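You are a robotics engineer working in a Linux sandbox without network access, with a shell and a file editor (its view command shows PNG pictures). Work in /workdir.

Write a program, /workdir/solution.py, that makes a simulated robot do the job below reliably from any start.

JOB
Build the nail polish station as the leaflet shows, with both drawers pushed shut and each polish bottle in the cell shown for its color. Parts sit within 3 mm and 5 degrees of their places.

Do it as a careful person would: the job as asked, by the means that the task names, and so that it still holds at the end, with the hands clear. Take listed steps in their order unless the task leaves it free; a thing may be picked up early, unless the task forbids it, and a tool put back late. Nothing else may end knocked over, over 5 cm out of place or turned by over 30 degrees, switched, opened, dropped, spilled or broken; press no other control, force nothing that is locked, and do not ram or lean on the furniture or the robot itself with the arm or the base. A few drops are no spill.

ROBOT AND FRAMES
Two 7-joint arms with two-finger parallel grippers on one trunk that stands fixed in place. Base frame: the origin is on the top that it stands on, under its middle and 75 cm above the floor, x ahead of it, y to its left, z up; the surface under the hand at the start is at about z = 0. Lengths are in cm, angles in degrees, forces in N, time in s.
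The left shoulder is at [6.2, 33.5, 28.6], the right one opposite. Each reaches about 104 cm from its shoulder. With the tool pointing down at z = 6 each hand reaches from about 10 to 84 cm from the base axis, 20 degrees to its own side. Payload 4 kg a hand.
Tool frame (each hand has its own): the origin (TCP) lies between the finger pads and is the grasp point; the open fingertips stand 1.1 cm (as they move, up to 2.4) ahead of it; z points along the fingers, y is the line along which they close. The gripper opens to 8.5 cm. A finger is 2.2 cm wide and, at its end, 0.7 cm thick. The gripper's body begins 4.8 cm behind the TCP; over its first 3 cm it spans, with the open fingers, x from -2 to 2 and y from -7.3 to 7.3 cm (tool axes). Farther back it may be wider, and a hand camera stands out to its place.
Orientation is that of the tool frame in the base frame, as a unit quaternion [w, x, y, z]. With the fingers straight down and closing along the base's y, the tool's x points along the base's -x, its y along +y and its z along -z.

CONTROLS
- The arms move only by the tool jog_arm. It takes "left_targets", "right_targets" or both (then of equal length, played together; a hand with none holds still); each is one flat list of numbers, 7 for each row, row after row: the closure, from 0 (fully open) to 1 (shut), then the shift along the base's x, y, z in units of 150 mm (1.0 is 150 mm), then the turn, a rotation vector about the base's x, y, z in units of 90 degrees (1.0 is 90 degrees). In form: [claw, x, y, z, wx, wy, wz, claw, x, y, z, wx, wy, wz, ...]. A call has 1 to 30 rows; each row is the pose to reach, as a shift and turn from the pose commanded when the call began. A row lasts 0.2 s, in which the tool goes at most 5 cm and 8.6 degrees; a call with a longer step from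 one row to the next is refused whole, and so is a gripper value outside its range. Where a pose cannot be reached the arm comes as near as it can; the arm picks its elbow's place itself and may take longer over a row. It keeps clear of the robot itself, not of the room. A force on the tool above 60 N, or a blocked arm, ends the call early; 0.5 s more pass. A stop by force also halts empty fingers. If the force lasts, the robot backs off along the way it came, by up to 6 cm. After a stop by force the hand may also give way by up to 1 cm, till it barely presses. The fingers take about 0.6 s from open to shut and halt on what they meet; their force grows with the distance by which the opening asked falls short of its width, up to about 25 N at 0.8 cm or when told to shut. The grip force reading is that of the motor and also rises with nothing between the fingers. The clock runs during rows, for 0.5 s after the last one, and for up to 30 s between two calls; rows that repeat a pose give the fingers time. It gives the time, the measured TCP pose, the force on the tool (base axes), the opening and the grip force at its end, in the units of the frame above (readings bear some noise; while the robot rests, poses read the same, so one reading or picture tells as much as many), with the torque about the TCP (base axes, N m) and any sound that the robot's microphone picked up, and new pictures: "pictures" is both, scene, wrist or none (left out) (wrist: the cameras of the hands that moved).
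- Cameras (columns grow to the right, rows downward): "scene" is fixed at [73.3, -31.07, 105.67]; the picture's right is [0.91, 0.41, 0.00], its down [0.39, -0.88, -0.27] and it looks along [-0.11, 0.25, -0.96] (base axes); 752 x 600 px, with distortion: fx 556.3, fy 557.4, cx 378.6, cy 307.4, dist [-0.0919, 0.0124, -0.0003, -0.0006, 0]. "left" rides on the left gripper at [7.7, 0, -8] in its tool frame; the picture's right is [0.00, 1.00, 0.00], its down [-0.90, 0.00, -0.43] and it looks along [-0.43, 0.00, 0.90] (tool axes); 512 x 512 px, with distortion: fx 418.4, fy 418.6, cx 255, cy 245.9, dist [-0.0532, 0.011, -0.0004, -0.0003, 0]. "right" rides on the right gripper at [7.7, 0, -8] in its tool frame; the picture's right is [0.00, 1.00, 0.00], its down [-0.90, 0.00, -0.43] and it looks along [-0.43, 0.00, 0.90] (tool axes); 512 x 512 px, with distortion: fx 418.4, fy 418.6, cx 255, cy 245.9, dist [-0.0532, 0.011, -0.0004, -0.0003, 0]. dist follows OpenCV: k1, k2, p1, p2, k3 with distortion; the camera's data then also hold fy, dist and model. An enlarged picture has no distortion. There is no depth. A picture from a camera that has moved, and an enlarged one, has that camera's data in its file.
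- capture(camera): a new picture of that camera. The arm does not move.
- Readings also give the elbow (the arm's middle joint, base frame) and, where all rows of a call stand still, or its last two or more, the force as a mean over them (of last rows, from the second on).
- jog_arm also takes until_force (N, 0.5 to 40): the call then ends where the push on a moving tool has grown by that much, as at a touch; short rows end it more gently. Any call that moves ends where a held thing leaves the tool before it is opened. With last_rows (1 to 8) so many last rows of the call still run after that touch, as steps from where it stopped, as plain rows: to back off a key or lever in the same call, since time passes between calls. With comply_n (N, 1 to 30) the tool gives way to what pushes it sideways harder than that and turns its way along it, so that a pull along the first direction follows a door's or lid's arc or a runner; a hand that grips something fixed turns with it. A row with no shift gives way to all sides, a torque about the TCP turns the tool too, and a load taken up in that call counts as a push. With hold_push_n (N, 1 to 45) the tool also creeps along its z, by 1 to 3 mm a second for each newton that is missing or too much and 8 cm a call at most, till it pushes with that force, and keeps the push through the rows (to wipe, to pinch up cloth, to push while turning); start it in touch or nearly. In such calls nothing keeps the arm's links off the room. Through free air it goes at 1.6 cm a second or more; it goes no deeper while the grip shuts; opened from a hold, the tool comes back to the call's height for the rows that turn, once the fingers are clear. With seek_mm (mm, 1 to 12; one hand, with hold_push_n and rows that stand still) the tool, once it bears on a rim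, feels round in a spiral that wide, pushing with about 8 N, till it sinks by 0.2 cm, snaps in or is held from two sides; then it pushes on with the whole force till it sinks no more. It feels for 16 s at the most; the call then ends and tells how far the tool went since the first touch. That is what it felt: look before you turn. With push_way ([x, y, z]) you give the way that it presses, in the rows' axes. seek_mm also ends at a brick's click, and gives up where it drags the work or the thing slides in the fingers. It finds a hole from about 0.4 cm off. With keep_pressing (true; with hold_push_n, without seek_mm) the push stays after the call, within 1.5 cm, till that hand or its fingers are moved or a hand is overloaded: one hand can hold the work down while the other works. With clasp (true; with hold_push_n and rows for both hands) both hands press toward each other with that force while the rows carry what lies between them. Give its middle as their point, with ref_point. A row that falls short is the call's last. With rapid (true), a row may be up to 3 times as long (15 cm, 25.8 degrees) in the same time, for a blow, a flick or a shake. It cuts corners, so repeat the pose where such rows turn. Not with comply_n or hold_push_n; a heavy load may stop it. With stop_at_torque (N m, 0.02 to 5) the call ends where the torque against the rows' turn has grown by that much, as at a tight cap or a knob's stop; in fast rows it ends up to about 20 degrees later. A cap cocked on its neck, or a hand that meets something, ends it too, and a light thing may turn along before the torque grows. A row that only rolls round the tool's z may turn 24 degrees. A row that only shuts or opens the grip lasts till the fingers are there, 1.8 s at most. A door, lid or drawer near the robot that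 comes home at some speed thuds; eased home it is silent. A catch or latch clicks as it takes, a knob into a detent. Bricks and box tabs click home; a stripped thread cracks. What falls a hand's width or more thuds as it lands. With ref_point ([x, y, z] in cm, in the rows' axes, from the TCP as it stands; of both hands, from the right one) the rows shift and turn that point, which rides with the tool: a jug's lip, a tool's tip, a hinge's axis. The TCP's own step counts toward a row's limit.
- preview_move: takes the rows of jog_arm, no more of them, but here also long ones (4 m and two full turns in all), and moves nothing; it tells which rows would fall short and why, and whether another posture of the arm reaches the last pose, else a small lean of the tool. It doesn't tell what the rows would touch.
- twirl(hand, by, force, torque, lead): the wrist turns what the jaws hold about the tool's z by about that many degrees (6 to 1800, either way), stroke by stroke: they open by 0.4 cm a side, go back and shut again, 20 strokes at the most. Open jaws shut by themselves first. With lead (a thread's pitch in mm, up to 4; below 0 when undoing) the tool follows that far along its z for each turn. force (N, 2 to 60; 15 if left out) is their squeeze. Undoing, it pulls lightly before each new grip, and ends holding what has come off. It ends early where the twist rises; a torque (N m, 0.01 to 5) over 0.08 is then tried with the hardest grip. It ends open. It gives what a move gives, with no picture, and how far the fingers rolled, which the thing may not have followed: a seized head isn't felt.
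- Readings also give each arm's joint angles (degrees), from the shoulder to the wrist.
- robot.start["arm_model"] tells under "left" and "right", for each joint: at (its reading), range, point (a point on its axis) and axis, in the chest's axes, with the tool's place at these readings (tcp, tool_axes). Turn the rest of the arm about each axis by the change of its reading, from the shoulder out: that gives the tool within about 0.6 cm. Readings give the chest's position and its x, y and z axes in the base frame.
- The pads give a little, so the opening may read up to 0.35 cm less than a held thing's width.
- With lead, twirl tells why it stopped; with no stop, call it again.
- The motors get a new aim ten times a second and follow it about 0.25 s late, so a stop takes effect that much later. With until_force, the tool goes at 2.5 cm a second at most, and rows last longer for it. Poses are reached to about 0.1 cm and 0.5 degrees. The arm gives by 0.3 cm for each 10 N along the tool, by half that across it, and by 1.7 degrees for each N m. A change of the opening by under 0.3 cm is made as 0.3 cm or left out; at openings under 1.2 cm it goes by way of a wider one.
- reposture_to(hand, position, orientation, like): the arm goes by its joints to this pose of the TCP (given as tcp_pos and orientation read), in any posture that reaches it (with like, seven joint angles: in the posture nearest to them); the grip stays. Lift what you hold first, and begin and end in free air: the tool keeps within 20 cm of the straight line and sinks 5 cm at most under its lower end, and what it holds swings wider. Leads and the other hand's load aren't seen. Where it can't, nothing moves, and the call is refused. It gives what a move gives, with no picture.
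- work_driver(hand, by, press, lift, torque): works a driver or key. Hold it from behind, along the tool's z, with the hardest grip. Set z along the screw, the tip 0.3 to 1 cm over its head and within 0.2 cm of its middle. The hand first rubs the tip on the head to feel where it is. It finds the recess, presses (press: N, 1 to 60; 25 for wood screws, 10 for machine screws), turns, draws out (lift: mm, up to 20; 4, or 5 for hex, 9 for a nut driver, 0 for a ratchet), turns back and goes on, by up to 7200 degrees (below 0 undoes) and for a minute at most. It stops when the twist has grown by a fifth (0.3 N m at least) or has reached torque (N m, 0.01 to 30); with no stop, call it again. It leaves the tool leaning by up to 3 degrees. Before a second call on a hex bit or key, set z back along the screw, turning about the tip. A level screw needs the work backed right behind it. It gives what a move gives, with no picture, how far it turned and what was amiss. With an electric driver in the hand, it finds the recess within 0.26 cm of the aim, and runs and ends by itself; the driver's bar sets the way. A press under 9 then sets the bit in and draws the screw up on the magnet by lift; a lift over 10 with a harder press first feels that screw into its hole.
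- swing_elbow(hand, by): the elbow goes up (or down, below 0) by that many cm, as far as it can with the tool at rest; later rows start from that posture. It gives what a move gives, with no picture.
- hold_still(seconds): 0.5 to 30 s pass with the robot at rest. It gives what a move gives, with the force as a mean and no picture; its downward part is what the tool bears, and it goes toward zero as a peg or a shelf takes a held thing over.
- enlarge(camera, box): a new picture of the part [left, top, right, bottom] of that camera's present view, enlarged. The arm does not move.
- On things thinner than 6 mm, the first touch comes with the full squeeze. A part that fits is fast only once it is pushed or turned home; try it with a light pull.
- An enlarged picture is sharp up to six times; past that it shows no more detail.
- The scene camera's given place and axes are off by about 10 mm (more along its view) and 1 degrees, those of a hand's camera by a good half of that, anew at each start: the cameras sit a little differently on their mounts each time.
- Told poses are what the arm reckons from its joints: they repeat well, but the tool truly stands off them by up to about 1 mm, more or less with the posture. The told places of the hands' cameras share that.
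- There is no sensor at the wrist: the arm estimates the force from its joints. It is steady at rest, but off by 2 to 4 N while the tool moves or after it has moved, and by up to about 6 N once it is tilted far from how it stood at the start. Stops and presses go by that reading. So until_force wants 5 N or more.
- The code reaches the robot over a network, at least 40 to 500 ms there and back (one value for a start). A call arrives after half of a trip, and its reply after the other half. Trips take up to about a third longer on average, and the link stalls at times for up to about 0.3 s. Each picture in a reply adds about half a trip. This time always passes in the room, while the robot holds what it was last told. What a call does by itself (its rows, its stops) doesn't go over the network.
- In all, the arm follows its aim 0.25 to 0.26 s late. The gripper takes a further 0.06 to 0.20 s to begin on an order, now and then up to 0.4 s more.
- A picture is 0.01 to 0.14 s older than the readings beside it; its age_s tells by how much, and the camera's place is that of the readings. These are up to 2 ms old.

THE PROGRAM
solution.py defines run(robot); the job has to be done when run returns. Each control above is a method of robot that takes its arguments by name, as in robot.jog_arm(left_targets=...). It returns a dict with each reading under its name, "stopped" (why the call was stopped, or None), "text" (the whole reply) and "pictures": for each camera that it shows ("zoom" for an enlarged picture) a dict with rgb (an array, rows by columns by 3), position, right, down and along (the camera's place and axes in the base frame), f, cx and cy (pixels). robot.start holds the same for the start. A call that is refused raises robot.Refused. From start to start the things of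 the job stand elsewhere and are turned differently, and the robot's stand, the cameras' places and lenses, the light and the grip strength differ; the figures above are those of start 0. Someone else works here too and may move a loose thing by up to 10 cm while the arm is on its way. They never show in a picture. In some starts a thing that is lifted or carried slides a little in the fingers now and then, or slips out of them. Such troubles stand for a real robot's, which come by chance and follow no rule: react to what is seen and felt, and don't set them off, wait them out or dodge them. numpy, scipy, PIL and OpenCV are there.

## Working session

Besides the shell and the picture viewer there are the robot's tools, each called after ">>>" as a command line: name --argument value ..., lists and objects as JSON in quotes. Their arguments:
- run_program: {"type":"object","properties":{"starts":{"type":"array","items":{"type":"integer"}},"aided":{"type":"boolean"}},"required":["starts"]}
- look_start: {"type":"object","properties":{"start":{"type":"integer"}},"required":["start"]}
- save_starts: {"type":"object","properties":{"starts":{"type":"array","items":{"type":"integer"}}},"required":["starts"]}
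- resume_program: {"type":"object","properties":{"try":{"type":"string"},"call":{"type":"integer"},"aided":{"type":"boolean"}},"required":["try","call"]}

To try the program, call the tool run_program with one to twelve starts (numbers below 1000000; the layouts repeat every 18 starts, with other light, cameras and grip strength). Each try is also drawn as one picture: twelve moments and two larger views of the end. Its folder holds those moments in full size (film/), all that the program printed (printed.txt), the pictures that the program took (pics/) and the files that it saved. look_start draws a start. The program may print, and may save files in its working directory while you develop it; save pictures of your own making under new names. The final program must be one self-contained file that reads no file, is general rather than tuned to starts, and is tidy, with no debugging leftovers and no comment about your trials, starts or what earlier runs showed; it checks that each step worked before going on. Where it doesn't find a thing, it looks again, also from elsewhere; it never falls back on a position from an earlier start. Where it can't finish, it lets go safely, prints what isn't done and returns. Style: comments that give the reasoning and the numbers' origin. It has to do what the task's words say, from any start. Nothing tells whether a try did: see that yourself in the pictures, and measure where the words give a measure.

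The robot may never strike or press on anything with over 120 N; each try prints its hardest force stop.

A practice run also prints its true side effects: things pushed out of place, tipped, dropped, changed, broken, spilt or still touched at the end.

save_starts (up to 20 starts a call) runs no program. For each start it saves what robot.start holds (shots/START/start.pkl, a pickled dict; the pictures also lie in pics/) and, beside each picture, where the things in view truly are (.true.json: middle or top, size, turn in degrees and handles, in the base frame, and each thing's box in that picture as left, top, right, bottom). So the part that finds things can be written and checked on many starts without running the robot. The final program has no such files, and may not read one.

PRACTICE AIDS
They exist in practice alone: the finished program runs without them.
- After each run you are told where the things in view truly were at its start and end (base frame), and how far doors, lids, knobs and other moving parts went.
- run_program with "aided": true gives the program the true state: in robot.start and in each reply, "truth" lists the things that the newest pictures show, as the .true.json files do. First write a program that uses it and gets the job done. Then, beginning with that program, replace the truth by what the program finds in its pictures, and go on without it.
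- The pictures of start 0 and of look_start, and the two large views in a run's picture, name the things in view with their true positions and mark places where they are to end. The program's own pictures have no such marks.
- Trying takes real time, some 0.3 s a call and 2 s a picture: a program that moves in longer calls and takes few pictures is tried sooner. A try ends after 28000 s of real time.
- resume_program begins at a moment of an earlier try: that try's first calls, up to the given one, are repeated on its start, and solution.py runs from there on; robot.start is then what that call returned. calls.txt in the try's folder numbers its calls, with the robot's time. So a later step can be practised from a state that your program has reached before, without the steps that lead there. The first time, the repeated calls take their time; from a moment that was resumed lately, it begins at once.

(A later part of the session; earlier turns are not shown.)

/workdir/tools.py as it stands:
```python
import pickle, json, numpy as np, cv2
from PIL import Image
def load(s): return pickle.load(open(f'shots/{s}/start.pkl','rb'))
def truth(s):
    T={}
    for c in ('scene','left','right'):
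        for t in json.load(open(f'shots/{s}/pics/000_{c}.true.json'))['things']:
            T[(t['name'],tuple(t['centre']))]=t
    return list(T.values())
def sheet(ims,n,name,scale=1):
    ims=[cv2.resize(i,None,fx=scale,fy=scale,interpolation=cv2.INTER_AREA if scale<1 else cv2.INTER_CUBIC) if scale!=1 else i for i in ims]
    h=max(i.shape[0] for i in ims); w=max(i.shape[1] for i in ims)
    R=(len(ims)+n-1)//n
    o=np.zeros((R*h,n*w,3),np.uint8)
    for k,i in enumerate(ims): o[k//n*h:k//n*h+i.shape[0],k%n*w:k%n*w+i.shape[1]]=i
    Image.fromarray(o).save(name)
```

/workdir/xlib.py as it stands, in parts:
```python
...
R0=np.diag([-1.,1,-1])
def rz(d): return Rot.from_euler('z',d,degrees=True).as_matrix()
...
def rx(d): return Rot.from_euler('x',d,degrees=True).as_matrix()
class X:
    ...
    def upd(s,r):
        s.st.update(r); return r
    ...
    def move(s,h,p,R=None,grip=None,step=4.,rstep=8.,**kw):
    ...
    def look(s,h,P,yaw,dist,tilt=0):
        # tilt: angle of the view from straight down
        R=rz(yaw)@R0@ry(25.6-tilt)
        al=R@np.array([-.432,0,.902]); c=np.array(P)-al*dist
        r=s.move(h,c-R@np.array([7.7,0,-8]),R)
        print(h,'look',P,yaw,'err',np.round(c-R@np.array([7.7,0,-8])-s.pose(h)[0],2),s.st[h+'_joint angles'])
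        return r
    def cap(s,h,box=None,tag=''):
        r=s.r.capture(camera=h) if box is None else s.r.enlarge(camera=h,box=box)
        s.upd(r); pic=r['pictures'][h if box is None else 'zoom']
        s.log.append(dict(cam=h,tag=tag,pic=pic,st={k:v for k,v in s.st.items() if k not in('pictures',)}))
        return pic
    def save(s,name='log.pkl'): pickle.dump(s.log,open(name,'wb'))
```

View /workdir/v/a.png

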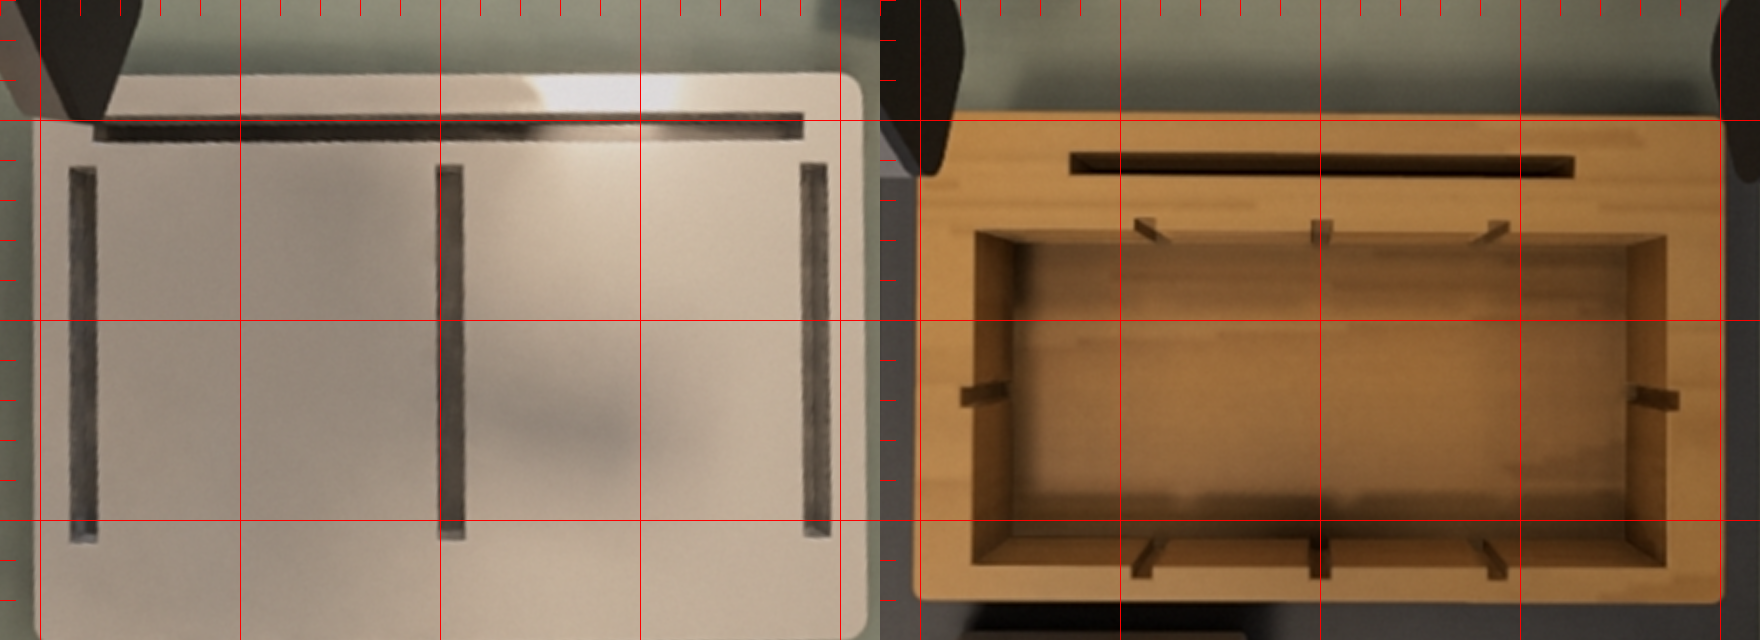

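```bash
cd /workdir; mkdir -p src; cat > src/a_geom.py <<'E'
import itertools

import cv2
import numpy as np
from scipy.spatial.transform import Rotation

# --------------------------------------------------------------------------
# Poses. All are 4 x 4 matrices; lengths are in cm and angles in degrees.
# --------------------------------------------------------------------------

UP = np.array([0.0, 0.0, 1.0])


def shift(x=0.0, y=0.0, z=0.0):
    pose = np.eye(4)
    pose[:3, 3] = x, y, z
    return pose


def turn(axis, degrees):
    """A turn about the axis 'x', 'y' or 'z'."""
    i = 'xyz'.index(axis)
    j, k = (i + 1) % 3, (i + 2) % 3
    pose = np.eye(4)
    pose[j, j] = pose[k, k] = np.cos(np.radians(degrees))
    pose[k, j] = np.sin(np.radians(degrees))
    pose[j, k] = -pose[k, j]
    return pose


def make_pose(position, axes):
    pose = shift(*position)
    pose[:3, :3] = Rotation.from_matrix(axes).as_matrix()   # squares up rounded axes
    return pose


def inverse(pose):
    back = np.eye(4)
    back[:3, :3] = pose[:3, :3].T
    back[:3, 3] = -pose[:3, :3].T @ pose[:3, 3]
    return back


def apply(pose, points):
    return np.asarray(points, float) @ pose[:3, :3].T + pose[:3, 3]


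def from_vector(six):
    """The pose for a shift and a rotation vector in degrees."""
    pose = shift(*six[:3])
    pose[:3, :3] = Rotation.from_rotvec(six[3:], degrees=True).as_matrix()
    return pose


def to_vector(pose):
    return np.r_[pose[:3, 3], Rotation.from_matrix(pose[:3, :3]).as_rotvec(degrees=True)]


def step_between(start, end):
    """The shift and the turn from one pose to another, in the base's axes."""
    spin = Rotation.from_matrix(end[:3, :3] @ start[:3, :3].T).as_rotvec(degrees=True)
    return np.r_[end[:3, 3] - start[:3, 3], spin]


def stepped(pose, six):
    """The pose after a shift and a turn about its own origin, in the base's axes."""
    moved = from_vector(six)
    moved[:3, :3] = moved[:3, :3] @ pose[:3, :3]
    moved[:3, 3] += pose[:3, 3]
    return moved


def apart(a, b):
    """Distance and angle between two poses."""
    six = step_between(a, b)
    return np.linalg.norm(six[:3]), np.linalg.norm(six[3:])


def yaw_of(pose):
    return np.degrees(np.arctan2(pose[1, 0], pose[0, 0]))


def lean_of(pose):
    """How far the pose's z axis is from upright."""
    return np.degrees(np.arccos(np.clip(pose[2, 2], -1.0, 1.0)))


def unit(vectors):
    vectors = np.asarray(vectors, float)
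    return vectors / np.maximum(np.linalg.norm(vectors, axis=-1, keepdims=True), 1e-9)


E
cat > src/c_vision.py <<'E'
# --------------------------------------------------------------------------
# Pictures, and fitting the shapes' edges to them.
# --------------------------------------------------------------------------

class Estimate:
    """A pose that a fit may change: its value, and the belief (mean, spread) it starts from."""

    def __init__(self, pose, spread):
        self.believe(pose, spread)

    def believe(self, pose, spread):
        """spread: standard deviations along and about the pose's own axes."""
        self.pose = pose.copy()
        self.prior = pose.copy()
        self.spread = np.array(spread, float)


class View:
    """One picture with its camera. The true camera is the told one times its mount error."""

    def __init__(self, picture, mount):
        self.rgb = picture['rgb']
        self.smooth = cv2.GaussianBlur(self.rgb.astype(np.float32), (0, 0), 0.7)
        axes = np.stack([picture['right'], picture['down'], picture['along']], axis=1)
        self.told = make_pose(picture['position'], axes)
        self.mount = mount
        self.focal = np.array([picture['f'], picture.get('fy', picture['f'])])
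        self.centre = np.array([picture['cx'], picture['cy']])
        self.dist = picture.get('dist', np.zeros(5))
        self.size = np.array(self.rgb.shape[1::-1])
        self.blockers = []      # (pose, boxes) of what may stand in the way, such as fingers

    @property
    def pose(self):
        return self.told @ self.mount.pose

    def pixels(self, local):
        """Pixels of points given in the camera's frame (OpenCV's lens model)."""
        flat = local[..., :2] / np.maximum(local[..., 2:], 1e-3)
        flat = np.clip(flat, -1.5, 1.5)     # far outside the picture the model folds back
        x, y = flat[..., 0], flat[..., 1]
        k1, k2, p1, p2, _ = self.dist
        r2 = x * x + y * y
        radial = 1 + k1 * r2 + k2 * r2 * r2
        bent = np.stack([x * radial + 2 * p1 * x * y + p2 * (r2 + 2 * x * x),
                         y * radial + p1 * (r2 + 2 * y * y) + 2 * p2 * x * y], axis=-1)
        return bent * self.focal + self.centre

    def project(self, points):
        return self.pixels(apply(inverse(self.pose), points))

    def inside(self, pixels, margin=0.0):
        return np.all((pixels >= margin) & (pixels <= self.size - 1 - margin), axis=-1)

    def colours(self, pixels):
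        """The picture's colours at an array of pixels, interpolated."""
        flat = pixels.reshape(-1, 2).astype(np.float32)
        if not len(flat):
            return np.zeros(pixels.shape[:-1] + (3,), np.float32)
        rows = np.resize(flat, (len(flat) // 1024 + 1, 1024, 2))    # remap limits a map's sides
        found = cv2.remap(self.smooth, rows, None, cv2.INTER_LINEAR, borderMode=cv2.BORDER_REPLICATE)
        return found.reshape(-1, 3)[:len(flat)].reshape(pixels.shape[:-1] + (3,))


def hidden(points, eye, pose, boxes, grow=0.0):
    """Which points have one of the boxes, placed by pose, between them and the eye."""
    if not len(boxes) or not len(points):
        return np.zeros(len(points), bool)
    back = inverse(pose)
    start = apply(back, points)[:, None]
    way = apply(back, eye) - start
    way[np.abs(way) < 1e-9] = 1e-9
    a, b = (boxes[:, 0] - grow - start) / way, (boxes[:, 1] + grow - start) / way
    enter, leave = np.minimum(a, b).max(axis=2), np.maximum(a, b).min(axis=2)
    return np.any((leave > np.maximum(enter, 0)) & (enter < 1), axis=1)


def seen_edges(view, thing, others):
    """The thing's edge points in view: own frame, pixels, normals in the picture, polarity."""
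    to_camera = inverse(view.pose) @ thing.pose
    own, normals, polarity = thing.shape.outline(view, to_camera)
    pixels = view.pixels(apply(to_camera, own))
    keep = view.inside(pixels, 4)
    points, eye = apply(thing.pose, own), view.pose[:3, 3]
    around = [(t.pose, t.shape.boxes) for t in others if t is not thing] + view.blockers
    for pose, boxes in around:
        # Grown by 1 mm: an edge right beside something else's is easily confused with it.
        keep[keep] = ~hidden(points[keep], eye, pose, boxes, 0.1)
    return own[keep], pixels[keep], normals[keep], polarity[keep]


def find_edges(view, pixels, normals, polarity, reach):
    """Offset along each normal to the best edge within reach pixels, and that edge's contrast."""
    steps = np.arange(-np.ceil(reach) - 2, np.ceil(reach) + 2.1, 0.5)
    across = np.stack([-normals[:, 1], normals[:, 0]], axis=1)
    line = pixels[:, None] + normals[:, None] * steps[:, None]
    profile = sum(view.colours(line + k * across[:, None]) for k in (-1.5, 0, 1.5)) / 3
    slope = profile[:, 2:] - profile[:, :-2]
    contrast = np.linalg.norm(slope, axis=2) / np.sqrt(3)
    # Where the model knows which side is darker, edges of the other sense are all but ruled out.
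    contrast *= np.where(slope.mean(axis=2) * polarity[:, None] > 0, 0.15, 1.0)
    left, mid, right = contrast[:, :-2], contrast[:, 1:-1], contrast[:, 2:]
    steps = steps[2:-2]
    # The root keeps a strong edge farther off from outbidding a clear one nearby.
    merit = np.sqrt(mid) * np.exp(-0.5 * (steps / (0.6 * reach)) ** 2) * ((mid >= left) & (mid > right))
    best = merit.argmax(axis=1)
    rows = np.arange(len(best))
    a, b, c = left[rows, best], mid[rows, best], right[rows, best]
    fine = np.clip(0.5 * (a - c) / np.minimum(a - 2 * b + c, -1e-6), -1, 1)
    return steps[best] + 0.5 * fine, np.where(merit[rows, best] > 0, b, 0.0)


MIN_CONTRAST = 2.5      # grey levels per pixel; the cameras' grain stays under it once smoothed


def fit(pairs, free, others=(), reaches=(0.4, 0.25, 0.15, 0.08, 0.06)):
    """Move the free estimates (things, mounts) till the edges of the (view, thing) pairs match.

    Each round looks for edges within the next of the reaches (cm at the thing), then solves a
    robust least-squares problem that includes the estimates' priors.
    """
    column = {id(item): 6 * i for i, item in enumerate(free)}
    per_degree = np.r_[np.ones(3), np.full(3, np.pi / 180)]
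    for reach in reaches:
        matches = []
        for view, thing in pairs:
            own, pixels, normals, polarity = seen_edges(view, thing, others)
            if len(own) < 3:
                continue
            depth = np.median(apply(inverse(view.pose) @ thing.pose, own)[:, 2])
            span = np.clip(reach * view.focal[0] / depth, 2.0, 40.0)
            offsets, contrast = find_edges(view, pixels, normals, polarity, span)
            trust = np.clip((contrast - MIN_CONTRAST) / (2 * MIN_CONTRAST), 0, 1)
            # Errors along one edge are alike, so points count for less than their number.
            noise = np.hypot(1.0, 0.04 * view.focal[0] / depth)
            matches.append((view, thing, own, normals, pixels + normals * offsets[:, None],
                            trust / noise ** 2, max(0.3 * span, 0.6)))
        for _ in range(4):
            hessian, gradient = np.zeros((6 * len(free),) * 2), np.zeros(6 * len(free))
            for item in free:
                i = column[id(item)]
                hessian[i:i + 6, i:i + 6] = np.diag(item.spread ** -2)
                gradient[i:i + 6] = to_vector(inverse(item.pose) @ item.prior) / item.spread ** 2
            for view, thing, own, normals, targets, weight, scale in matches:
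                to_camera = inverse(view.pose) @ thing.pose
                local = apply(to_camera, own)
                miss = np.sum((targets - view.pixels(local)) * normals, axis=1)
                # How the miss changes as a point moves in the camera's frame.
                pull = normals * view.focal / local[:, 2:]
                pull = np.c_[pull, -np.sum(pull * local[:, :2], axis=1) / local[:, 2]]
                jacobian = np.zeros((len(own), 6 * len(free)))
                if id(thing) in column:
                    turned = pull @ to_camera[:3, :3]
                    i = column[id(thing)]
                    jacobian[:, i:i + 6] = np.c_[turned, np.cross(own, turned)] * per_degree
                if id(view.mount) in column:
                    i = column[id(view.mount)]
                    jacobian[:, i:i + 6] = -np.c_[pull, np.cross(local, pull)] * per_degree
                weighted = jacobian.T * (weight / (1 + (miss / scale) ** 2) ** 2)
                hessian += weighted @ jacobian
                gradient += weighted @ miss
            change = np.linalg.solve(hessian, gradient)
            for item in free:
                i = column[id(item)]
                item.pose = item.pose @ from_vector(change[i:i + 6])
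    covariance = np.linalg.inv(hessian)
    for item in free:
        i = column[id(item)]
        item.doubt = np.sqrt(np.diag(covariance)[i:i + 6])


def support(view, thing, others=(), within=0.06):
    """The share of the thing's visible edge points that lie on an edge, and their number."""
    own, pixels, normals, polarity = seen_edges(view, thing, others)
    if len(own) < 3:
        return 0.0, 0
    depth = np.median(apply(inverse(view.pose) @ thing.pose, own)[:, 2])
    span = max(within * view.focal[0] / depth, 1.0)
    offsets, contrast = find_edges(view, pixels, normals, polarity, 2 * span)
    return float(np.mean((np.abs(offsets) < span) & (contrast > MIN_CONTRAST))), len(own)


E
cat > src/b_shapes.py <<'E'
# --------------------------------------------------------------------------
# The kit's shapes, measured in close pictures. A part's x runs along its length,
# y to its back and z up, from the middle of its underside.
# --------------------------------------------------------------------------

class Shape:
    """Solid boxes (to hide things and to keep clear of) and the straight edges that show."""

    def __init__(self, boxes, spacing=0.25):
        self.boxes = np.array(boxes, float).reshape(-1, 3, 2).transpose(0, 2, 1)   # low, high corner
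        self.spacing = spacing
        self.points, self.along, self.outward = (np.zeros((0, 3)) for _ in range(3))
        self.polarity = np.zeros(0)
        self.names = []

    def edge(self, start, end, outward, polarity=0, trim=0.08):
        """polarity 1: the picture is darker on the edge's outward side; 0: either way."""
        start, end = np.array(start, float), np.array(end, float)
        length = np.linalg.norm(end - start)
        count = max(3, int(length / self.spacing))
        share = np.linspace(trim, length - trim, count)[:, None] / length
        self.points = np.r_[self.points, start + share * (end - start)]
        self.along = np.r_[self.along, np.tile(unit(end - start), (count, 1))]
        self.outward = np.r_[self.outward, np.tile(outward, (count, 1))]
        self.polarity = np.r_[self.polarity, np.full(count, polarity)]
        self.names += [(tuple(start.round(3).tolist()), tuple(end.round(3).tolist()))] * count

    def rim(self, xs, ys, z, hole=False, polarity=0, trim=0.1):
        """A level rectangle: the outline of a face, or of a hole in one."""
        for side in (0, 1):
            sign = (2 * side - 1) * (-1 if hole else 1)
            self.edge((xs[0], ys[side], z), (xs[1], ys[side], z), (0, sign, 0), polarity, trim)
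            self.edge((xs[side], ys[0], z), (xs[side], ys[1], z), (sign, 0, 0), polarity, trim)

    def uprights(self, xs, ys, zs):
        for x, y in itertools.product(xs, ys):
            self.edge((x, y, zs[0]), (x, y, zs[1]), (np.sign(x), np.sign(y), 0))

    def outline(self, view, to_camera):
        """The points that the shape itself doesn't hide, their normals in the picture, polarity."""
        eye = inverse(to_camera)[:3, 3]
        keep = ~hidden(self.points, eye, np.eye(4), self.boxes, -0.01)
        points = self.points[keep]

        def image_of(vectors):
            return (view.pixels(apply(to_camera, points + 0.01 * vectors[keep]))
                    - view.pixels(apply(to_camera, points)))

        tangent = unit(image_of(self.along))
        normals = np.stack([-tangent[:, 1], tangent[:, 0]], axis=1)
        normals *= np.where(np.sum(normals * image_of(self.outward), axis=1) < 0, -1, 1)[:, None]
        return points, normals, self.polarity[keep]


def around(middle, width):
    return middle - width / 2, middle + width / 2


BASE_TOP = 1.8
SHORT_SLOTS = [(x, 0.1) for x in (-8.85, 0.0, 8.85)]
LONG_SLOT_Y = 5.55


def base_shape():
    shape = Shape([[around(0, 20), around(0, 13.7), (0, BASE_TOP)]])
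    shape.rim(around(0, 20), around(0, 13.7), BASE_TOP, polarity=1, trim=0.8)     # round corners
    for x, y in SHORT_SLOTS:
        shape.rim(around(x, 0.7), around(y, 9.0), BASE_TOP, hole=True, polarity=1)
    shape.rim(around(0, 17.1), around(LONG_SLOT_Y, 0.7), BASE_TOP, hole=True, polarity=1)
    return shape


TRAY_TOP = 4.0
WELL_X, WELL_Y = (-8.3, 8.3), (-5.0, 3.0)
GROOVES_X = (-4.25, 0.0, 4.25)
GROOVE_Y = -1.0
MIRROR_SLOT_Y = 4.6


def tray_shape():
    xs, ys, zs = around(0, 19.4), around(0, 11.7), (0, TRAY_TOP)
    shape = Shape([[xs, ys, (0, 1.0)], [xs, (ys[0], WELL_Y[0]), zs], [xs, (WELL_Y[1], ys[1]), zs],
                   [(xs[0], WELL_X[0]), ys, zs], [(WELL_X[1], xs[1]), ys, zs]])
    shape.rim(xs, ys, TRAY_TOP, trim=0.5)
    shape.rim(WELL_X, WELL_Y, TRAY_TOP, hole=True, polarity=1)
    shape.rim(around(0, 12.1), around(MIRROR_SLOT_Y, 0.55), TRAY_TOP, hole=True, polarity=1)
    for x in GROOVES_X:
        shape.rim(around(x, 0.5), (WELL_Y[0] - 0.3, WELL_Y[1] + 0.3), TRAY_TOP, hole=True, polarity=1) if 0 else None
        for y, out in ((WELL_Y[0], -1), (WELL_Y[1], 1)):
            shape.edge((x - 0.25, y + 0.3 * out, TRAY_TOP), (x + 0.25, y + 0.3 * out, TRAY_TOP), (0, -out, 0), 1)
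            for side in (-1, 1):
                shape.edge((x + 0.25 * side, y, TRAY_TOP), (x + 0.25 * side, y + 0.3 * out, TRAY_TOP), (-side, 0, 0), 1)
    for x, out in ((WELL_X[0], -1), (WELL_X[1], 1)):
        shape.edge((x + 0.3 * out, GROOVE_Y - 0.25, TRAY_TOP), (x + 0.3 * out, GROOVE_Y + 0.25, TRAY_TOP), (-out, 0, 0), 1)
        for side in (-1, 1):
            shape.edge((x, GROOVE_Y + 0.25 * side, TRAY_TOP), (x + 0.3 * out, GROOVE_Y + 0.25 * side, TRAY_TOP), (0, -side, 0), 1)
    return shape


def drawer_shape():
    xs, ys, zs, wall = around(0, 8.0), around(0, 10.0), (0, 3.8), 0.4
    inner_x, inner_y = around(0, 8.0 - 2 * wall), around(0, 10.0 - 2 * wall)
    shape = Shape([[xs, ys, (0, wall)], [xs, (ys[0], inner_y[0]), zs], [xs, (inner_y[1], ys[1]), zs],
                   [(xs[0], inner_x[0]), ys, zs], [(inner_x[1], xs[1]), ys, zs],
                   [around(0, 1.4), (-6.4, -5.0), around(1.9, 1.4)]])
    shape.rim(xs, ys, zs[1], polarity=1, trim=0.2)
    shape.rim(inner_x, inner_y, zs[1], hole=True, polarity=1)
    return shape


def plate_shape(length, thickness, height):
    xs, ys = around(0, length), around(0, thickness)
    shape = Shape([[xs, ys, (0, height)]])
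    shape.rim(xs, ys, height)
    shape.rim(xs, ys, 0.0)
    shape.uprights(xs, ys, (0, height))
    return shape


E
cat > dev.py <<'E'
# offline helpers: loads the sources as one namespace
import glob, sys
from tools import *
for _f in sorted(glob.glob('/workdir/src/[a-z]_*.py')): exec(compile(open(_f).read(),_f,'exec'))
np.set_printoptions(precision=3,suppress=True,linewidth=170)
class Th(Estimate):
    def __init__(s,shape,pose,spread): s.shape=shape; s.believe(pose,spread)
def draw(view,things,others=(),scale=1,found=True):
    im=cv2.resize(view.rgb,None,fx=scale,fy=scale,interpolation=cv2.INTER_CUBIC) if scale!=1 else view.rgb.copy()
    for t in things:
        own,px,n,pol=seen_edges(view,t,others)
        if len(own)<1: continue
        off,c=find_edges(view,px,n,pol,3)
        for p,o,cc in zip(px,off,c):
            col=(0,255,0) if abs(o)<1 and cc>MIN_CONTRAST else (255,0,0)
            cv2.circle(im,tuple(np.round(((p+.5)*scale-.5)*16).astype(int).tolist()),12,col,-1,cv2.LINE_AA,4)
    return im
def edge_report(views,thing,others=(),reach=4):
    # offset of each model edge along its outward direction (cm), per view
    sh=thing.shape; idx={tuple(p):i for i,p in enumerate(sh.points)}; res={}
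    for k,v in enumerate(views):
        own,px,n,pol=seen_edges(v,thing,others)
        if len(own)<3: continue
        off,c=find_edges(v,px,n,pol,reach); ii=np.array([idx[tuple(p)] for p in own])
        g=np.sum((v.project(apply(thing.pose,own+0.01*sh.outward[ii]))-px)*n,1)*100
        for i,o,cc,gg in zip(ii,off,c,g):
            if cc>4 and gg>3: res.setdefault((sh.names[i],tuple(sh.outward[i].tolist())),{}).setdefault(k,[]).append(o/gg)
    for key,r in res.items():
        m=np.array([np.median(x) for x in r.values()]); print(key,'%.3f'%np.median(m),m.round(2))
E
cat > t1.py <<'E'
from dev import *
L=pickle.load(open('runs/004_start0/log.pkl','rb'))
m=Estimate(np.eye(4),[.5]*3+[.6]*3)
V=[View(l['pic'],m) for l in L[:20]]
b=Th(base_shape(),shift(51.5,-2.4,0)@turn('z',-82),[1,1,.3,1,1,2])
t=Th(tray_shape(),shift(38.2,23,.8)@turn('z',90),[1,1,.3,1,1,2])
d=Th(drawer_shape(),shift(51.0,17,.8)@turn('z',90),[1,1,.3,1,1,2])
fit([(v,b) for v in V[:12]],[b,m],reaches=(1,.8,.6,.4,.3,.2,.1,.08))
print(to_vector(m.pose),m.doubt,to_vector(b.pose),b.doubt)
for v in V[:12]:
    bb=Th(b.shape,b.pose,[1,1,1,.001,.001,2]); fit([(v,bb)],[bb]); print(step_between(b.pose,bb.pose),support(v,b),support(v,bb))
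fit([(v,t) for v in V[12:17]]+[(v,d) for v in V[17:20]],[t,d])
print(to_vector(t.pose),to_vector(d.pose))
for v in V[12:17]:
    bb=Th(t.shape,t.pose,[1,1,1,.001,.001,2]); fit([(v,bb)],[bb]); print(step_between(t.pose,bb.pose),support(v,t),support(v,bb))
edge_report(V[:12:2],b); print(); edge_report(V[12:17],t); print(); edge_report(V[17:20],d)
E
python3 t1.py
```

```text
[ 0.401  0.555  0.96  -0.636 -0.444  0.036] [0.02  0.016 0.007 0.036 0.047 0.099] [ 51.447  -2.579  -0.096   0.032  -0.015 -81.793] [0.002 0.002 0.007 0.041 0.03  0.104]
[ 0.     0.022  0.022 -0.    -0.     0.105] (0.9456521739130435, 644) (0.967391304347826, 644)
[ 0.034  0.012  0.108 -0.    -0.     0.111] (0.7080745341614907, 644) (0.9720496894409938, 644)
[-0.032 -0.078  0.053  0.     0.    -0.03 ] (0.6537267080745341, 644) (0.9891304347826086, 644)
[-0.001 -0.073  0.091 -0.    -0.     0.013] (0.4968944099378882, 644) (0.968944099378882, 644)
[-0.006 -0.028  0.016  0.     0.    -0.045] (0.9736024844720497, 644) (0.9332298136645962, 644)
[-0.009 -0.033  0.05   0.     0.    -0.018] (0.9891304347826086, 644) (0.9363354037267081, 644)
[-0.004 -0.014 -0.001 -0.     0.    -0.02 ] (0.9751552795031055, 644) (0.9937888198757764, 644)
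[-0.009 -0.012  0.002 -0.     0.     0.023] (0.9829192546583851, 644) (0.9891304347826086, 644)
[ 0.011  0.019 -0.007  0.     0.    -0.035] (0.9192546583850931, 644) (0.9627329192546584, 644)
[-0.006 -0.006 -0.007  0.     0.    -0.039] (0.9316770186335404, 644) (0.9565217391304348, 644)
[-0.002  0.049 -0.007 -0.    -0.     0.011] (0.8450704225352113, 639) (0.9374021909233177, 639)
[-0.024  0.041  0.001 -0.    -0.     0.029] (0.8800623052959502, 642) (0.9313572542901716, 641)
[38.24  22.831  0.742 -0.132 -0.201 89.715] [50.956 16.828  0.726  0.507  0.002 89.767]
[ 0.038 -0.04   0.081  0.     0.    -0.08 ] (0.7646103896103896, 616) (0.9788961038961039, 616)
[ 0.007  0.008  0.009  0.     0.    -0.026] (0.9594155844155844, 616) (0.9594155844155844, 616)
[-0.004 -0.031  0.014  0.     0.    -0.009] (0.9707792207792207, 616) (0.9691558441558441, 616)
[-0.03  -0.001  0.045  0.     0.    -0.018] (0.9837662337662337, 616) (0.9853896103896104, 616)
[-0.063  0.03   0.035  0.     0.    -0.028] (0.5762987012987013, 616) (0.9805194805194806, 616)
(((-10.0, -6.85, 1.8), (10.0, -6.85, 1.8)), (0.0, -1.0, 0.0)) 0.009 [ 0.01  0.04  0.01  0.02 -0.01 -0.01]
(((-10.0, -6.85, 1.8), (-10.0, 6.85, 1.8)), (-1.0, 0.0, 0.0)) 0.011 [ 0.04 -0.04  0.   -0.01  0.02  0.05]
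(((-10.0, 6.85, 1.8), (10.0, 6.85, 1.8)), (0.0, 1.0, 0.0)) 0.004 [ 0.01  0.01 -0.   -0.    0.01  0.  ]
(((10.0, -6.85, 1.8), (10.0, 6.85, 1.8)), (1.0, 0.0, 0.0)) 0.011 [-0.01  0.11  0.03  0.03 -0.02 -0.05]
(((-9.2, -4.4, 1.8), (-8.5, -4.4, 1.8)), (0.0, 1.0, 0.0)) 0.039 [0.01 0.01 0.06 0.03 0.05 0.05]
(((-9.2, -4.4, 1.8), (-9.2, 4.6, 1.8)), (1.0, 0.0, 0.0)) 0.054 [0.03 0.1  0.08 0.07 0.04 0.02]
(((-9.2, 4.6, 1.8), (-8.5, 4.6, 1.8)), (0.0, -1.0, 0.0)) -0.056 [-0.05 -0.06 -0.05 -0.05 -0.07 -0.06]
(((-8.5, -4.4, 1.8), (-8.5, 4.6, 1.8)), (-1.0, 0.0, 0.0)) -0.013 [ 0.01 -0.08 -0.02 -0.03 -0.01  0.01]
(((-0.35, -4.4, 1.8), (0.35, -4.4, 1.8)), (0.0, 1.0, 0.0)) 0.038 [ 0.03 -0.05  0.06  0.01  0.05  0.05]
(((-0.35, -4.4, 1.8), (-0.35, 4.6, 1.8)), (1.0, 0.0, 0.0)) 0.002 [-0.    0.07  0.04  0.01 -0.   -0.03]
(((-0.35, 4.6, 1.8), (0.35, 4.6, 1.8)), (0.0, -1.0, 0.0)) -0.055 [-0.07 -0.05 -0.06 -0.05 -0.08 -0.05]
(((0.35, -4.4, 1.8), (0.35, 4.6, 1.8)), (-1.0, 0.0, 0.0)) 0.013 [ 0.04 -0.08  0.   -0.    0.03  0.07]
(((8.5, -4.4, 1.8), (9.2, -4.4, 1.8)), (0.0, 1.0, 0.0)) 0.037 [0.05 0.   0.02 0.03 0.05 0.06]
(((8.5, -4.4, 1.8), (8.5, 4.6, 1.8)), (1.0, 0.0, 0.0)) -0.022 [-0.03  0.09 -0.01 -0.   -0.04 -0.06]
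(((8.5, 4.6, 1.8), (9.2, 4.6, 1.8)), (0.0, -1.0, 0.0)) -0.060 [-0.09 -0.06 -0.06 -0.05 -0.08 -0.05]
(((9.2, -4.4, 1.8), (9.2, 4.6, 1.8)), (-1.0, 0.0, 0.0)) 0.052 [ 0.06 -0.05  0.04  0.03  0.07  0.11]
(((-8.55, 5.2, 1.8), (8.55, 5.2, 1.8)), (0.0, 1.0, 0.0)) 0.031 [0.03 0.03 0.03 0.02 0.04 0.03]
(((-8.55, 5.2, 1.8), (-8.55, 5.9, 1.8)), (1.0, 0.0, 0.0)) -0.011 [-0.06  0.05  0.02  0.   -0.03 -0.06]
(((-8.55, 5.9, 1.8), (8.55, 5.9, 1.8)), (0.0, -1.0, 0.0)) 0.013 [-0.    0.01  0.01  0.02 -0.01  0.02]
(((8.55, 5.2, 1.8), (8.55, 5.9, 1.8)), (-1.0, 0.0, 0.0)) -0.025 [-0.   -0.13 -0.04 -0.04 -0.01  0.04]

(((-9.7, -5.85, 4.0), (9.7, -5.85, 4.0)), (0.0, -1.0, 0.0)) 0.001 [ 0.05  0.   -0.    0.   -0.06]
(((-9.7, -5.85, 4.0), (-9.7, 5.85, 4.0)), (-1.0, 0.0, 0.0)) 0.016 [ 0.06 -0.02  0.02  0.02 -0.03]
(((-9.7, 5.85, 4.0), (9.7, 5.85, 4.0)), (0.0, 1.0, 0.0)) 0.001 [-0.03 -0.    0.    0.    0.06]
(((9.7, -5.85, 4.0), (9.7, 5.85, 4.0)), (1.0, 0.0, 0.0)) 0.002 [-0.    0.   -0.02  0.02  0.04]
(((-8.3, -5.0, 4.0), (8.3, -5.0, 4.0)), (0.0, 1.0, 0.0)) -0.014 [-0.08 -0.01 -0.01 -0.01  0.04]
(((-8.3, -5.0, 4.0), (-8.3, 3.0, 4.0)), (1.0, 0.0, 0.0)) -0.042 [-0.08 -0.   -0.04 -0.05  0.  ]
(((-8.3, 3.0, 4.0), (8.3, 3.0, 4.0)), (0.0, -1.0, 0.0)) -0.020 [ 0.02 -0.01 -0.02 -0.03 -0.08]
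(((8.3, -5.0, 4.0), (8.3, 3.0, 4.0)), (-1.0, 0.0, 0.0)) -0.016 [ 0.02 -0.02  0.04 -0.02 -0.05]
(((-6.05, 4.325, 4.0), (6.05, 4.325, 4.0)), (0.0, 1.0, 0.0)) 0.007 [-0.02  0.    0.01  0.01  0.08]
(((-6.05, 4.325, 4.0), (-6.05, 4.875, 4.0)), (1.0, 0.0, 0.0)) -0.041 [-0.08 -0.02 -0.04 -0.05 -0.  ]
(((-6.05, 4.875, 4.0), (6.05, 4.875, 4.0)), (0.0, -1.0, 0.0)) -0.027 [ 0.01 -0.02 -0.03 -0.03 -0.08]
(((6.05, 4.325, 4.0), (6.05, 4.875, 4.0)), (-1.0, 0.0, 0.0)) -0.025 [-0.01 -0.04  0.01 -0.02 -0.06]
(((-4.5, -5.3, 4.0), (-4.0, -5.3, 4.0)), (0.0, 1.0, 0.0)) -0.012 [-0.07 -0.01 -0.01 -0.02  0.05]
(((-4.5, -5.0, 4.0), (-4.5, -5.3, 4.0)), (1.0, 0.0, 0.0)) -0.012 [-0.06  0.   -0.04 -0.01  0.02]
(((-4.0, -5.0, 4.0), (-4.0, -5.3, 4.0)), (-1.0, 0.0, 0.0)) 0.008 [ 0.06 -0.02  0.03  0.01 -0.02]
(((-4.5, 3.3, 4.0), (-4.0, 3.3, 4.0)), (0.0, -1.0, 0.0)) -0.024 [ 0.   -0.02  0.   -0.04 -0.08]
(((-4.5, 3.0, 4.0), (-4.5, 3.3, 4.0)), (1.0, 0.0, 0.0)) -0.025 [-0.06 -0.02 -0.03 -0.04  0.02]
(((-4.0, 3.0, 4.0), (-4.0, 3.3, 4.0)), (-1.0, 0.0, 0.0)) 0.002 [ 0.05 -0.01  0.04  0.   -0.03]
(((-0.25, -5.3, 4.0), (0.25, -5.3, 4.0)), (0.0, 1.0, 0.0)) -0.016 [-0.06 -0.02 -0.01 -0.03  0.04]
(((-0.25, -5.0, 4.0), (-0.25, -5.3, 4.0)), (1.0, 0.0, 0.0)) -0.007 [-0.05  0.02 -0.03 -0.01  0.02]
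(((0.25, -5.0, 4.0), (0.25, -5.3, 4.0)), (-1.0, 0.0, 0.0)) 0.003 [ 0.03 -0.02  0.03  0.   -0.02]
(((-0.25, 3.3, 4.0), (0.25, 3.3, 4.0)), (0.0, -1.0, 0.0)) -0.010 [ 0.04 -0.01  0.01 -0.04 -0.08]
(((-0.25, 3.0, 4.0), (-0.25, 3.3, 4.0)), (1.0, 0.0, 0.0)) -0.013 [-0.05 -0.01 -0.01 -0.03  0.01]
(((0.25, 3.0, 4.0), (0.25, 3.3, 4.0)), (-1.0, 0.0, 0.0)) -0.021 [ 0.   -0.02  0.01 -0.02 -0.05]
(((4.0, -5.3, 4.0), (4.5, -5.3, 4.0)), (0.0, 1.0, 0.0)) -0.006 [-0.08 -0.01 -0.   -0.01  0.04]
(((4.0, -5.0, 4.0), (4.0, -5.3, 4.0)), (1.0, 0.0, 0.0)) 0.002 [-0.03  0.02 -0.01  0.    0.05]
(((4.5, -5.0, 4.0), (4.5, -5.3, 4.0)), (-1.0, 0.0, 0.0)) 0.003 [ 0.03 -0.01  0.04  0.   -0.01]
(((4.0, 3.3, 4.0), (4.5, 3.3, 4.0)), (0.0, -1.0, 0.0)) 0.015 [ 0.03  0.01  0.06 -0.03 -0.08]
(((4.0, 3.0, 4.0), (4.0, 3.3, 4.0)), (1.0, 0.0, 0.0)) -0.007 [-0.03  0.   -0.03 -0.01  0.03]
(((4.5, 3.0, 4.0), (4.5, 3.3, 4.0)), (-1.0, 0.0, 0.0)) -0.014 [ 0.01 -0.05  0.02 -0.01 -0.03]
(((-8.6, -1.25, 4.0), (-8.6, -0.75, 4.0)), (1.0, 0.0, 0.0)) -0.041 [-0.09 -0.   -0.04 -0.04  0.02]
(((-8.3, -1.25, 4.0), (-8.6, -1.25, 4.0)), (0.0, 1.0, 0.0)) 0.001 [-0.03  0.   -0.02  0.    0.08]
(((-8.3, -0.75, 4.0), (-8.6, -0.75, 4.0)), (0.0, -1.0, 0.0)) 0.015 [ 0.05  0.03  0.01 -0.02 -0.08]
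(((8.6, -1.25, 4.0), (8.6, -0.75, 4.0)), (-1.0, 0.0, 0.0)) -0.012 [ 0.   -0.02  0.01 -0.01 -0.02]
(((8.3, -1.25, 4.0), (8.6, -1.25, 4.0)), (0.0, 1.0, 0.0)) -0.004 [-0.06 -0.   -0.02  0.    0.06]
(((8.3, -0.75, 4.0), (8.6, -0.75, 4.0)), (0.0, -1.0, 0.0)) 0.026 [ 0.08  0.05  0.03 -0.01 -0.05]

(((-4.0, -5.0, 3.8), (4.0, -5.0, 3.8)), (0.0, -1.0, 0.0)) 0.014 [-0.02  0.03  0.01]
(((-4.0, -5.0, 3.8), (-4.0, 5.0, 3.8)), (-1.0, 0.0, 0.0)) -0.007 [ 0.05 -0.01 -0.01]
(((-4.0, 5.0, 3.8), (4.0, 5.0, 3.8)), (0.0, 1.0, 0.0)) 0.013 [ 0.03  0.01 -0.04]
(((4.0, -5.0, 3.8), (4.0, 5.0, 3.8)), (1.0, 0.0, 0.0)) 0.006 [-0.01  0.01  0.01]
(((-3.6, -4.6, 3.8), (3.6, -4.6, 3.8)), (0.0, 1.0, 0.0)) -0.025 [-0.   -0.04 -0.02]
(((-3.6, -4.6, 3.8), (-3.6, 4.6, 3.8)), (1.0, 0.0, 0.0)) -0.015 [-0.06 -0.01 -0.02]
(((-3.6, 4.6, 3.8), (3.6, 4.6, 3.8)), (0.0, -1.0, 0.0)) -0.008 [-0.03 -0.01  0.07]
(((3.6, -4.6, 3.8), (3.6, 4.6, 3.8)), (-1.0, 0.0, 0.0)) -0.005 [ 0.   -0.   -0.03]
```

```bash
cd /workdir; cat >> dev.py <<'E'
def ortho_dbg(v,pose,w,h,s=40,grid=True):
    gx,gy=np.meshgrid(np.arange(-w*s,w*s)/s,-np.arange(-h*s,h*s)/s)
    im=v.colours(v.project(apply(pose,np.stack([gx,gy,0*gx],-1)))).astype(np.uint8).copy()
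    if grid:
        for i in range(-w,w): cv2.line(im,((i+w)*s,0),((i+w)*s,im.shape[0] if i%5==0 else 10),(255,0,0),1)
        for i in range(-h,h): cv2.line(im,(0,(i+h)*s),(im.shape[1] if i%5==0 else 10,(i+h)*s),(255,0,0),1)
    return im
E
cat > t2.py <<'E'
from dev import *
# nominal mount
o=[]
for s in range(18):
    d=load(s)
    for h in('left','right'):
        p=d['pictures'][h]; q=d[h+'_orientation']; T=make_pose(d[h+'_tcp_pos'],Rotation.from_quat([*q[1:],q[0]]).as_matrix())
        C=inverse(T)@View(p,None).told; o.append(np.r_[C[:3,3],Rotation.from_matrix(C[:3,:3]).as_euler('xyz',degrees=True)])
    print(s,[d['pictures'][c]['f'] for c in('scene','left','right')],end=' ')
o=np.array(o); print(); print(o.mean(0),o.std(0))
L=pickle.load(open('runs/004_start0/log.pkl','rb'))
m=Estimate(np.eye(4),[.5]*3+[.6]*3)
V=[View(l['pic'],m) for l in L[20:]]
sp=[.05,.05,.05,1,.2,.2]
P=[Th(plate_shape(8.9,.6,5.4),shift(51.8,y,.4),sp) for y in(-43,-35,-27)]+[Th(plate_shape(8.5,.4,3),shift(51.8,y,.4),sp) for y in(-39,-31,-23)]
P+=[Th(plate_shape(17,.6,5.4),shift(43.5,-33,.4)@turn('z',90),sp),Th(plate_shape(17.1,.4,3),shift(39.5,-33,.4)@turn('z',90),sp)]
mat=Th(Shape([[(-12,12),(-15,15),(0,1.2)]]),shift(48,-33,0)@turn('z',90),sp)
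pairs=[(v,t) for v in V for t in P]
fit(pairs,[m],P+[mat],reaches=(1.2,1,.8,.6,.4,.3,.2,.1,.08))
print(to_vector(m.pose),[round(support(v,P[1],P+[mat])[0],2) for v in V])
a=ortho_dbg(V[0],shift(48,-33,1.2)@turn('z',90),14,18,20)
b=ortho_dbg(V[3],shift(35.75,-33,5)@turn('z',90)@turn('x',90),8,9,40)
c=ortho_dbg(V[1],shift(35.25,-33,5)@turn('z',90)@turn('x',90),8,9,40)
sheet([a,b,c],3,'v/a.png')
E
python3 t2.py
```

```text
0 [556.3, 418.4, 418.4] 1 [593.6, 418.4, 418.4] 2 [579.1, 418.4, 418.4] 3 [542.3, 418.4, 418.4] 4 [614.4, 418.4, 418.4] 5 [742.6, 418.4, 418.4] 6 [742.6, 418.4, 418.4] 7 [543.2, 418.4, 418.4] 8 [742.6, 418.4, 418.4] 9 [553.9, 418.4, 418.4] 10 [520.5, 418.4, 418.4] 11 [624.8, 418.4, 418.4] 12 [485.2, 418.4, 418.4] 13 [558.7, 418.4, 418.4] 14 [742.6, 418.4, 418.4] 15 [531.9, 418.4, 418.4] 16 [533.4, 418.4, 418.4] 17 [590.7, 418.4, 418.4] 
[  7.675   0.003  -8.025 -25.457   0.01   89.985] [0.083 0.08  0.061 0.067 0.048 0.06 ]
[-0.056  0.604  0.727  0.086  0.403  0.435] [0.66, 0.83, 0.78, 0.94]
```

View /workdir/v/a.png

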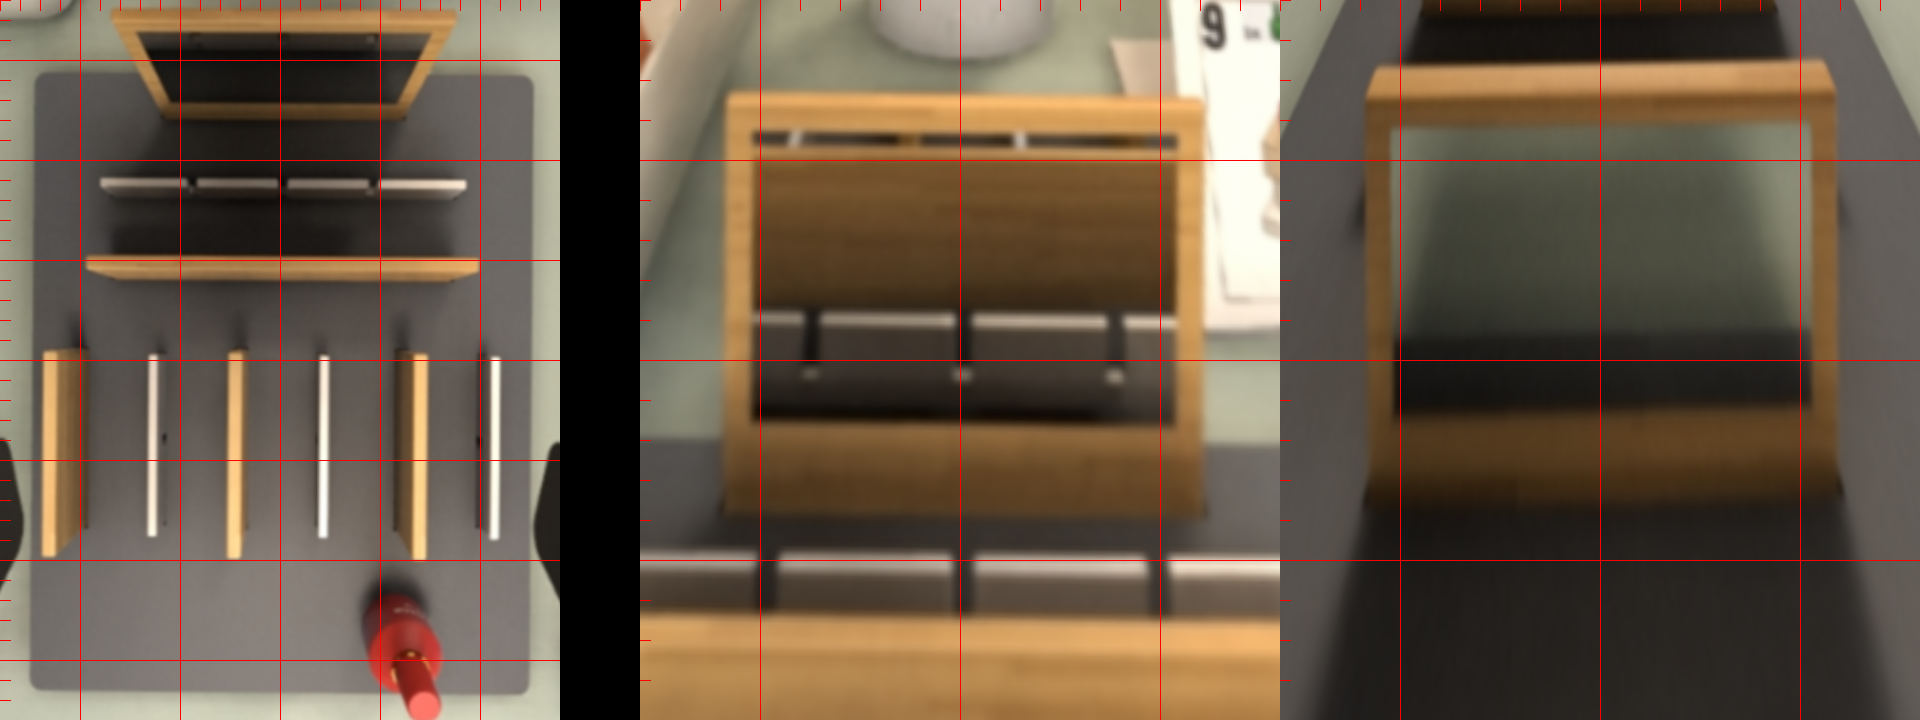

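```bash
cd /workdir
cat > exp.py <<'E'
def aim(cam,target,down):
    al=np.array(target,float)-cam; al/=np.linalg.norm(al)
    d=np.array(down,float); d-=al*(d@al); d/=np.linalg.norm(d); r=np.cross(d,al)
    C=np.stack([r,d,al],1); M=Rot.from_euler('xyz',[-25.46,0,90],degrees=True).as_matrix()
    R=C@M.T; return np.array(cam)-R@np.array([7.7,0,-8]),R
def rep(x,h,p,R,like=None):
    q=Rot.from_matrix(R).as_quat(); t=x.st['time_s']
    kw={} if like is None else dict(like=like)
    try: r=x.upd(x.r.reposture_to(hand=h,position=[float(v) for v in p],orientation=[float(q[3]),*map(float,q[:3])],**kw))
    except x.r.Refused as e: print('refused',e); return
    print('rep',h,np.round(x.pose(h)[0]-p,2),x.st[h+'_joint angles'],round(x.st['time_s']-t,1),r['stopped'])
def run(robot):
    x=X(robot); t=time.time()
    x.move('left',[48,5,25],R0)
    rep(x,'right',*aim([48,-27,30],[48,5,30],[0,0,1]),like=[-20,20,0,110,60,60,0])
    for yaw in (0,90):
        x.move('left',[48,5,25],rz(yaw)@R0)
        for g in ((0,.5,.8,1) if yaw else (0,1)):
            x.shift('left',[0,0,0],grip=g); x.shift('left',[0,0,0]); print(g,x.st['left_finger_gap'],x.st['left_grasp_force'])
            x.cap('right',tag='grip'); x.cap('left',tag='own')
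    # tray: grip by its back wall, lift, look from below
    x.shift('left',[0,0,0],grip=.4)
    x.move('left',[33.8,23,14],rz(90)@R0); x.move('left',[33.8,23,4.4],step=2,until_force=10)
    x.cap('left',tag='traygrip')
    x.shift('left',[0,0,0],grip=1); print(x.st['text'])
    x.shift('left',[0,0,20],step=2); print(x.st['text']); x.cap('left',tag='trayheld')
    x.move('left',[48,8,34],rz(180)@R0)
    x.move('left',[48,8,34],rx(-50)@rz(180)@R0); print(x.st['text']); x.cap('left',tag='trayheld')
    x.cap('right',tag='under'); x.cap('scene',tag='under')
    x.save(); print(time.time()-t)
E
cat xlib.py exp.py > solution.py
```

```text
(no output)
```

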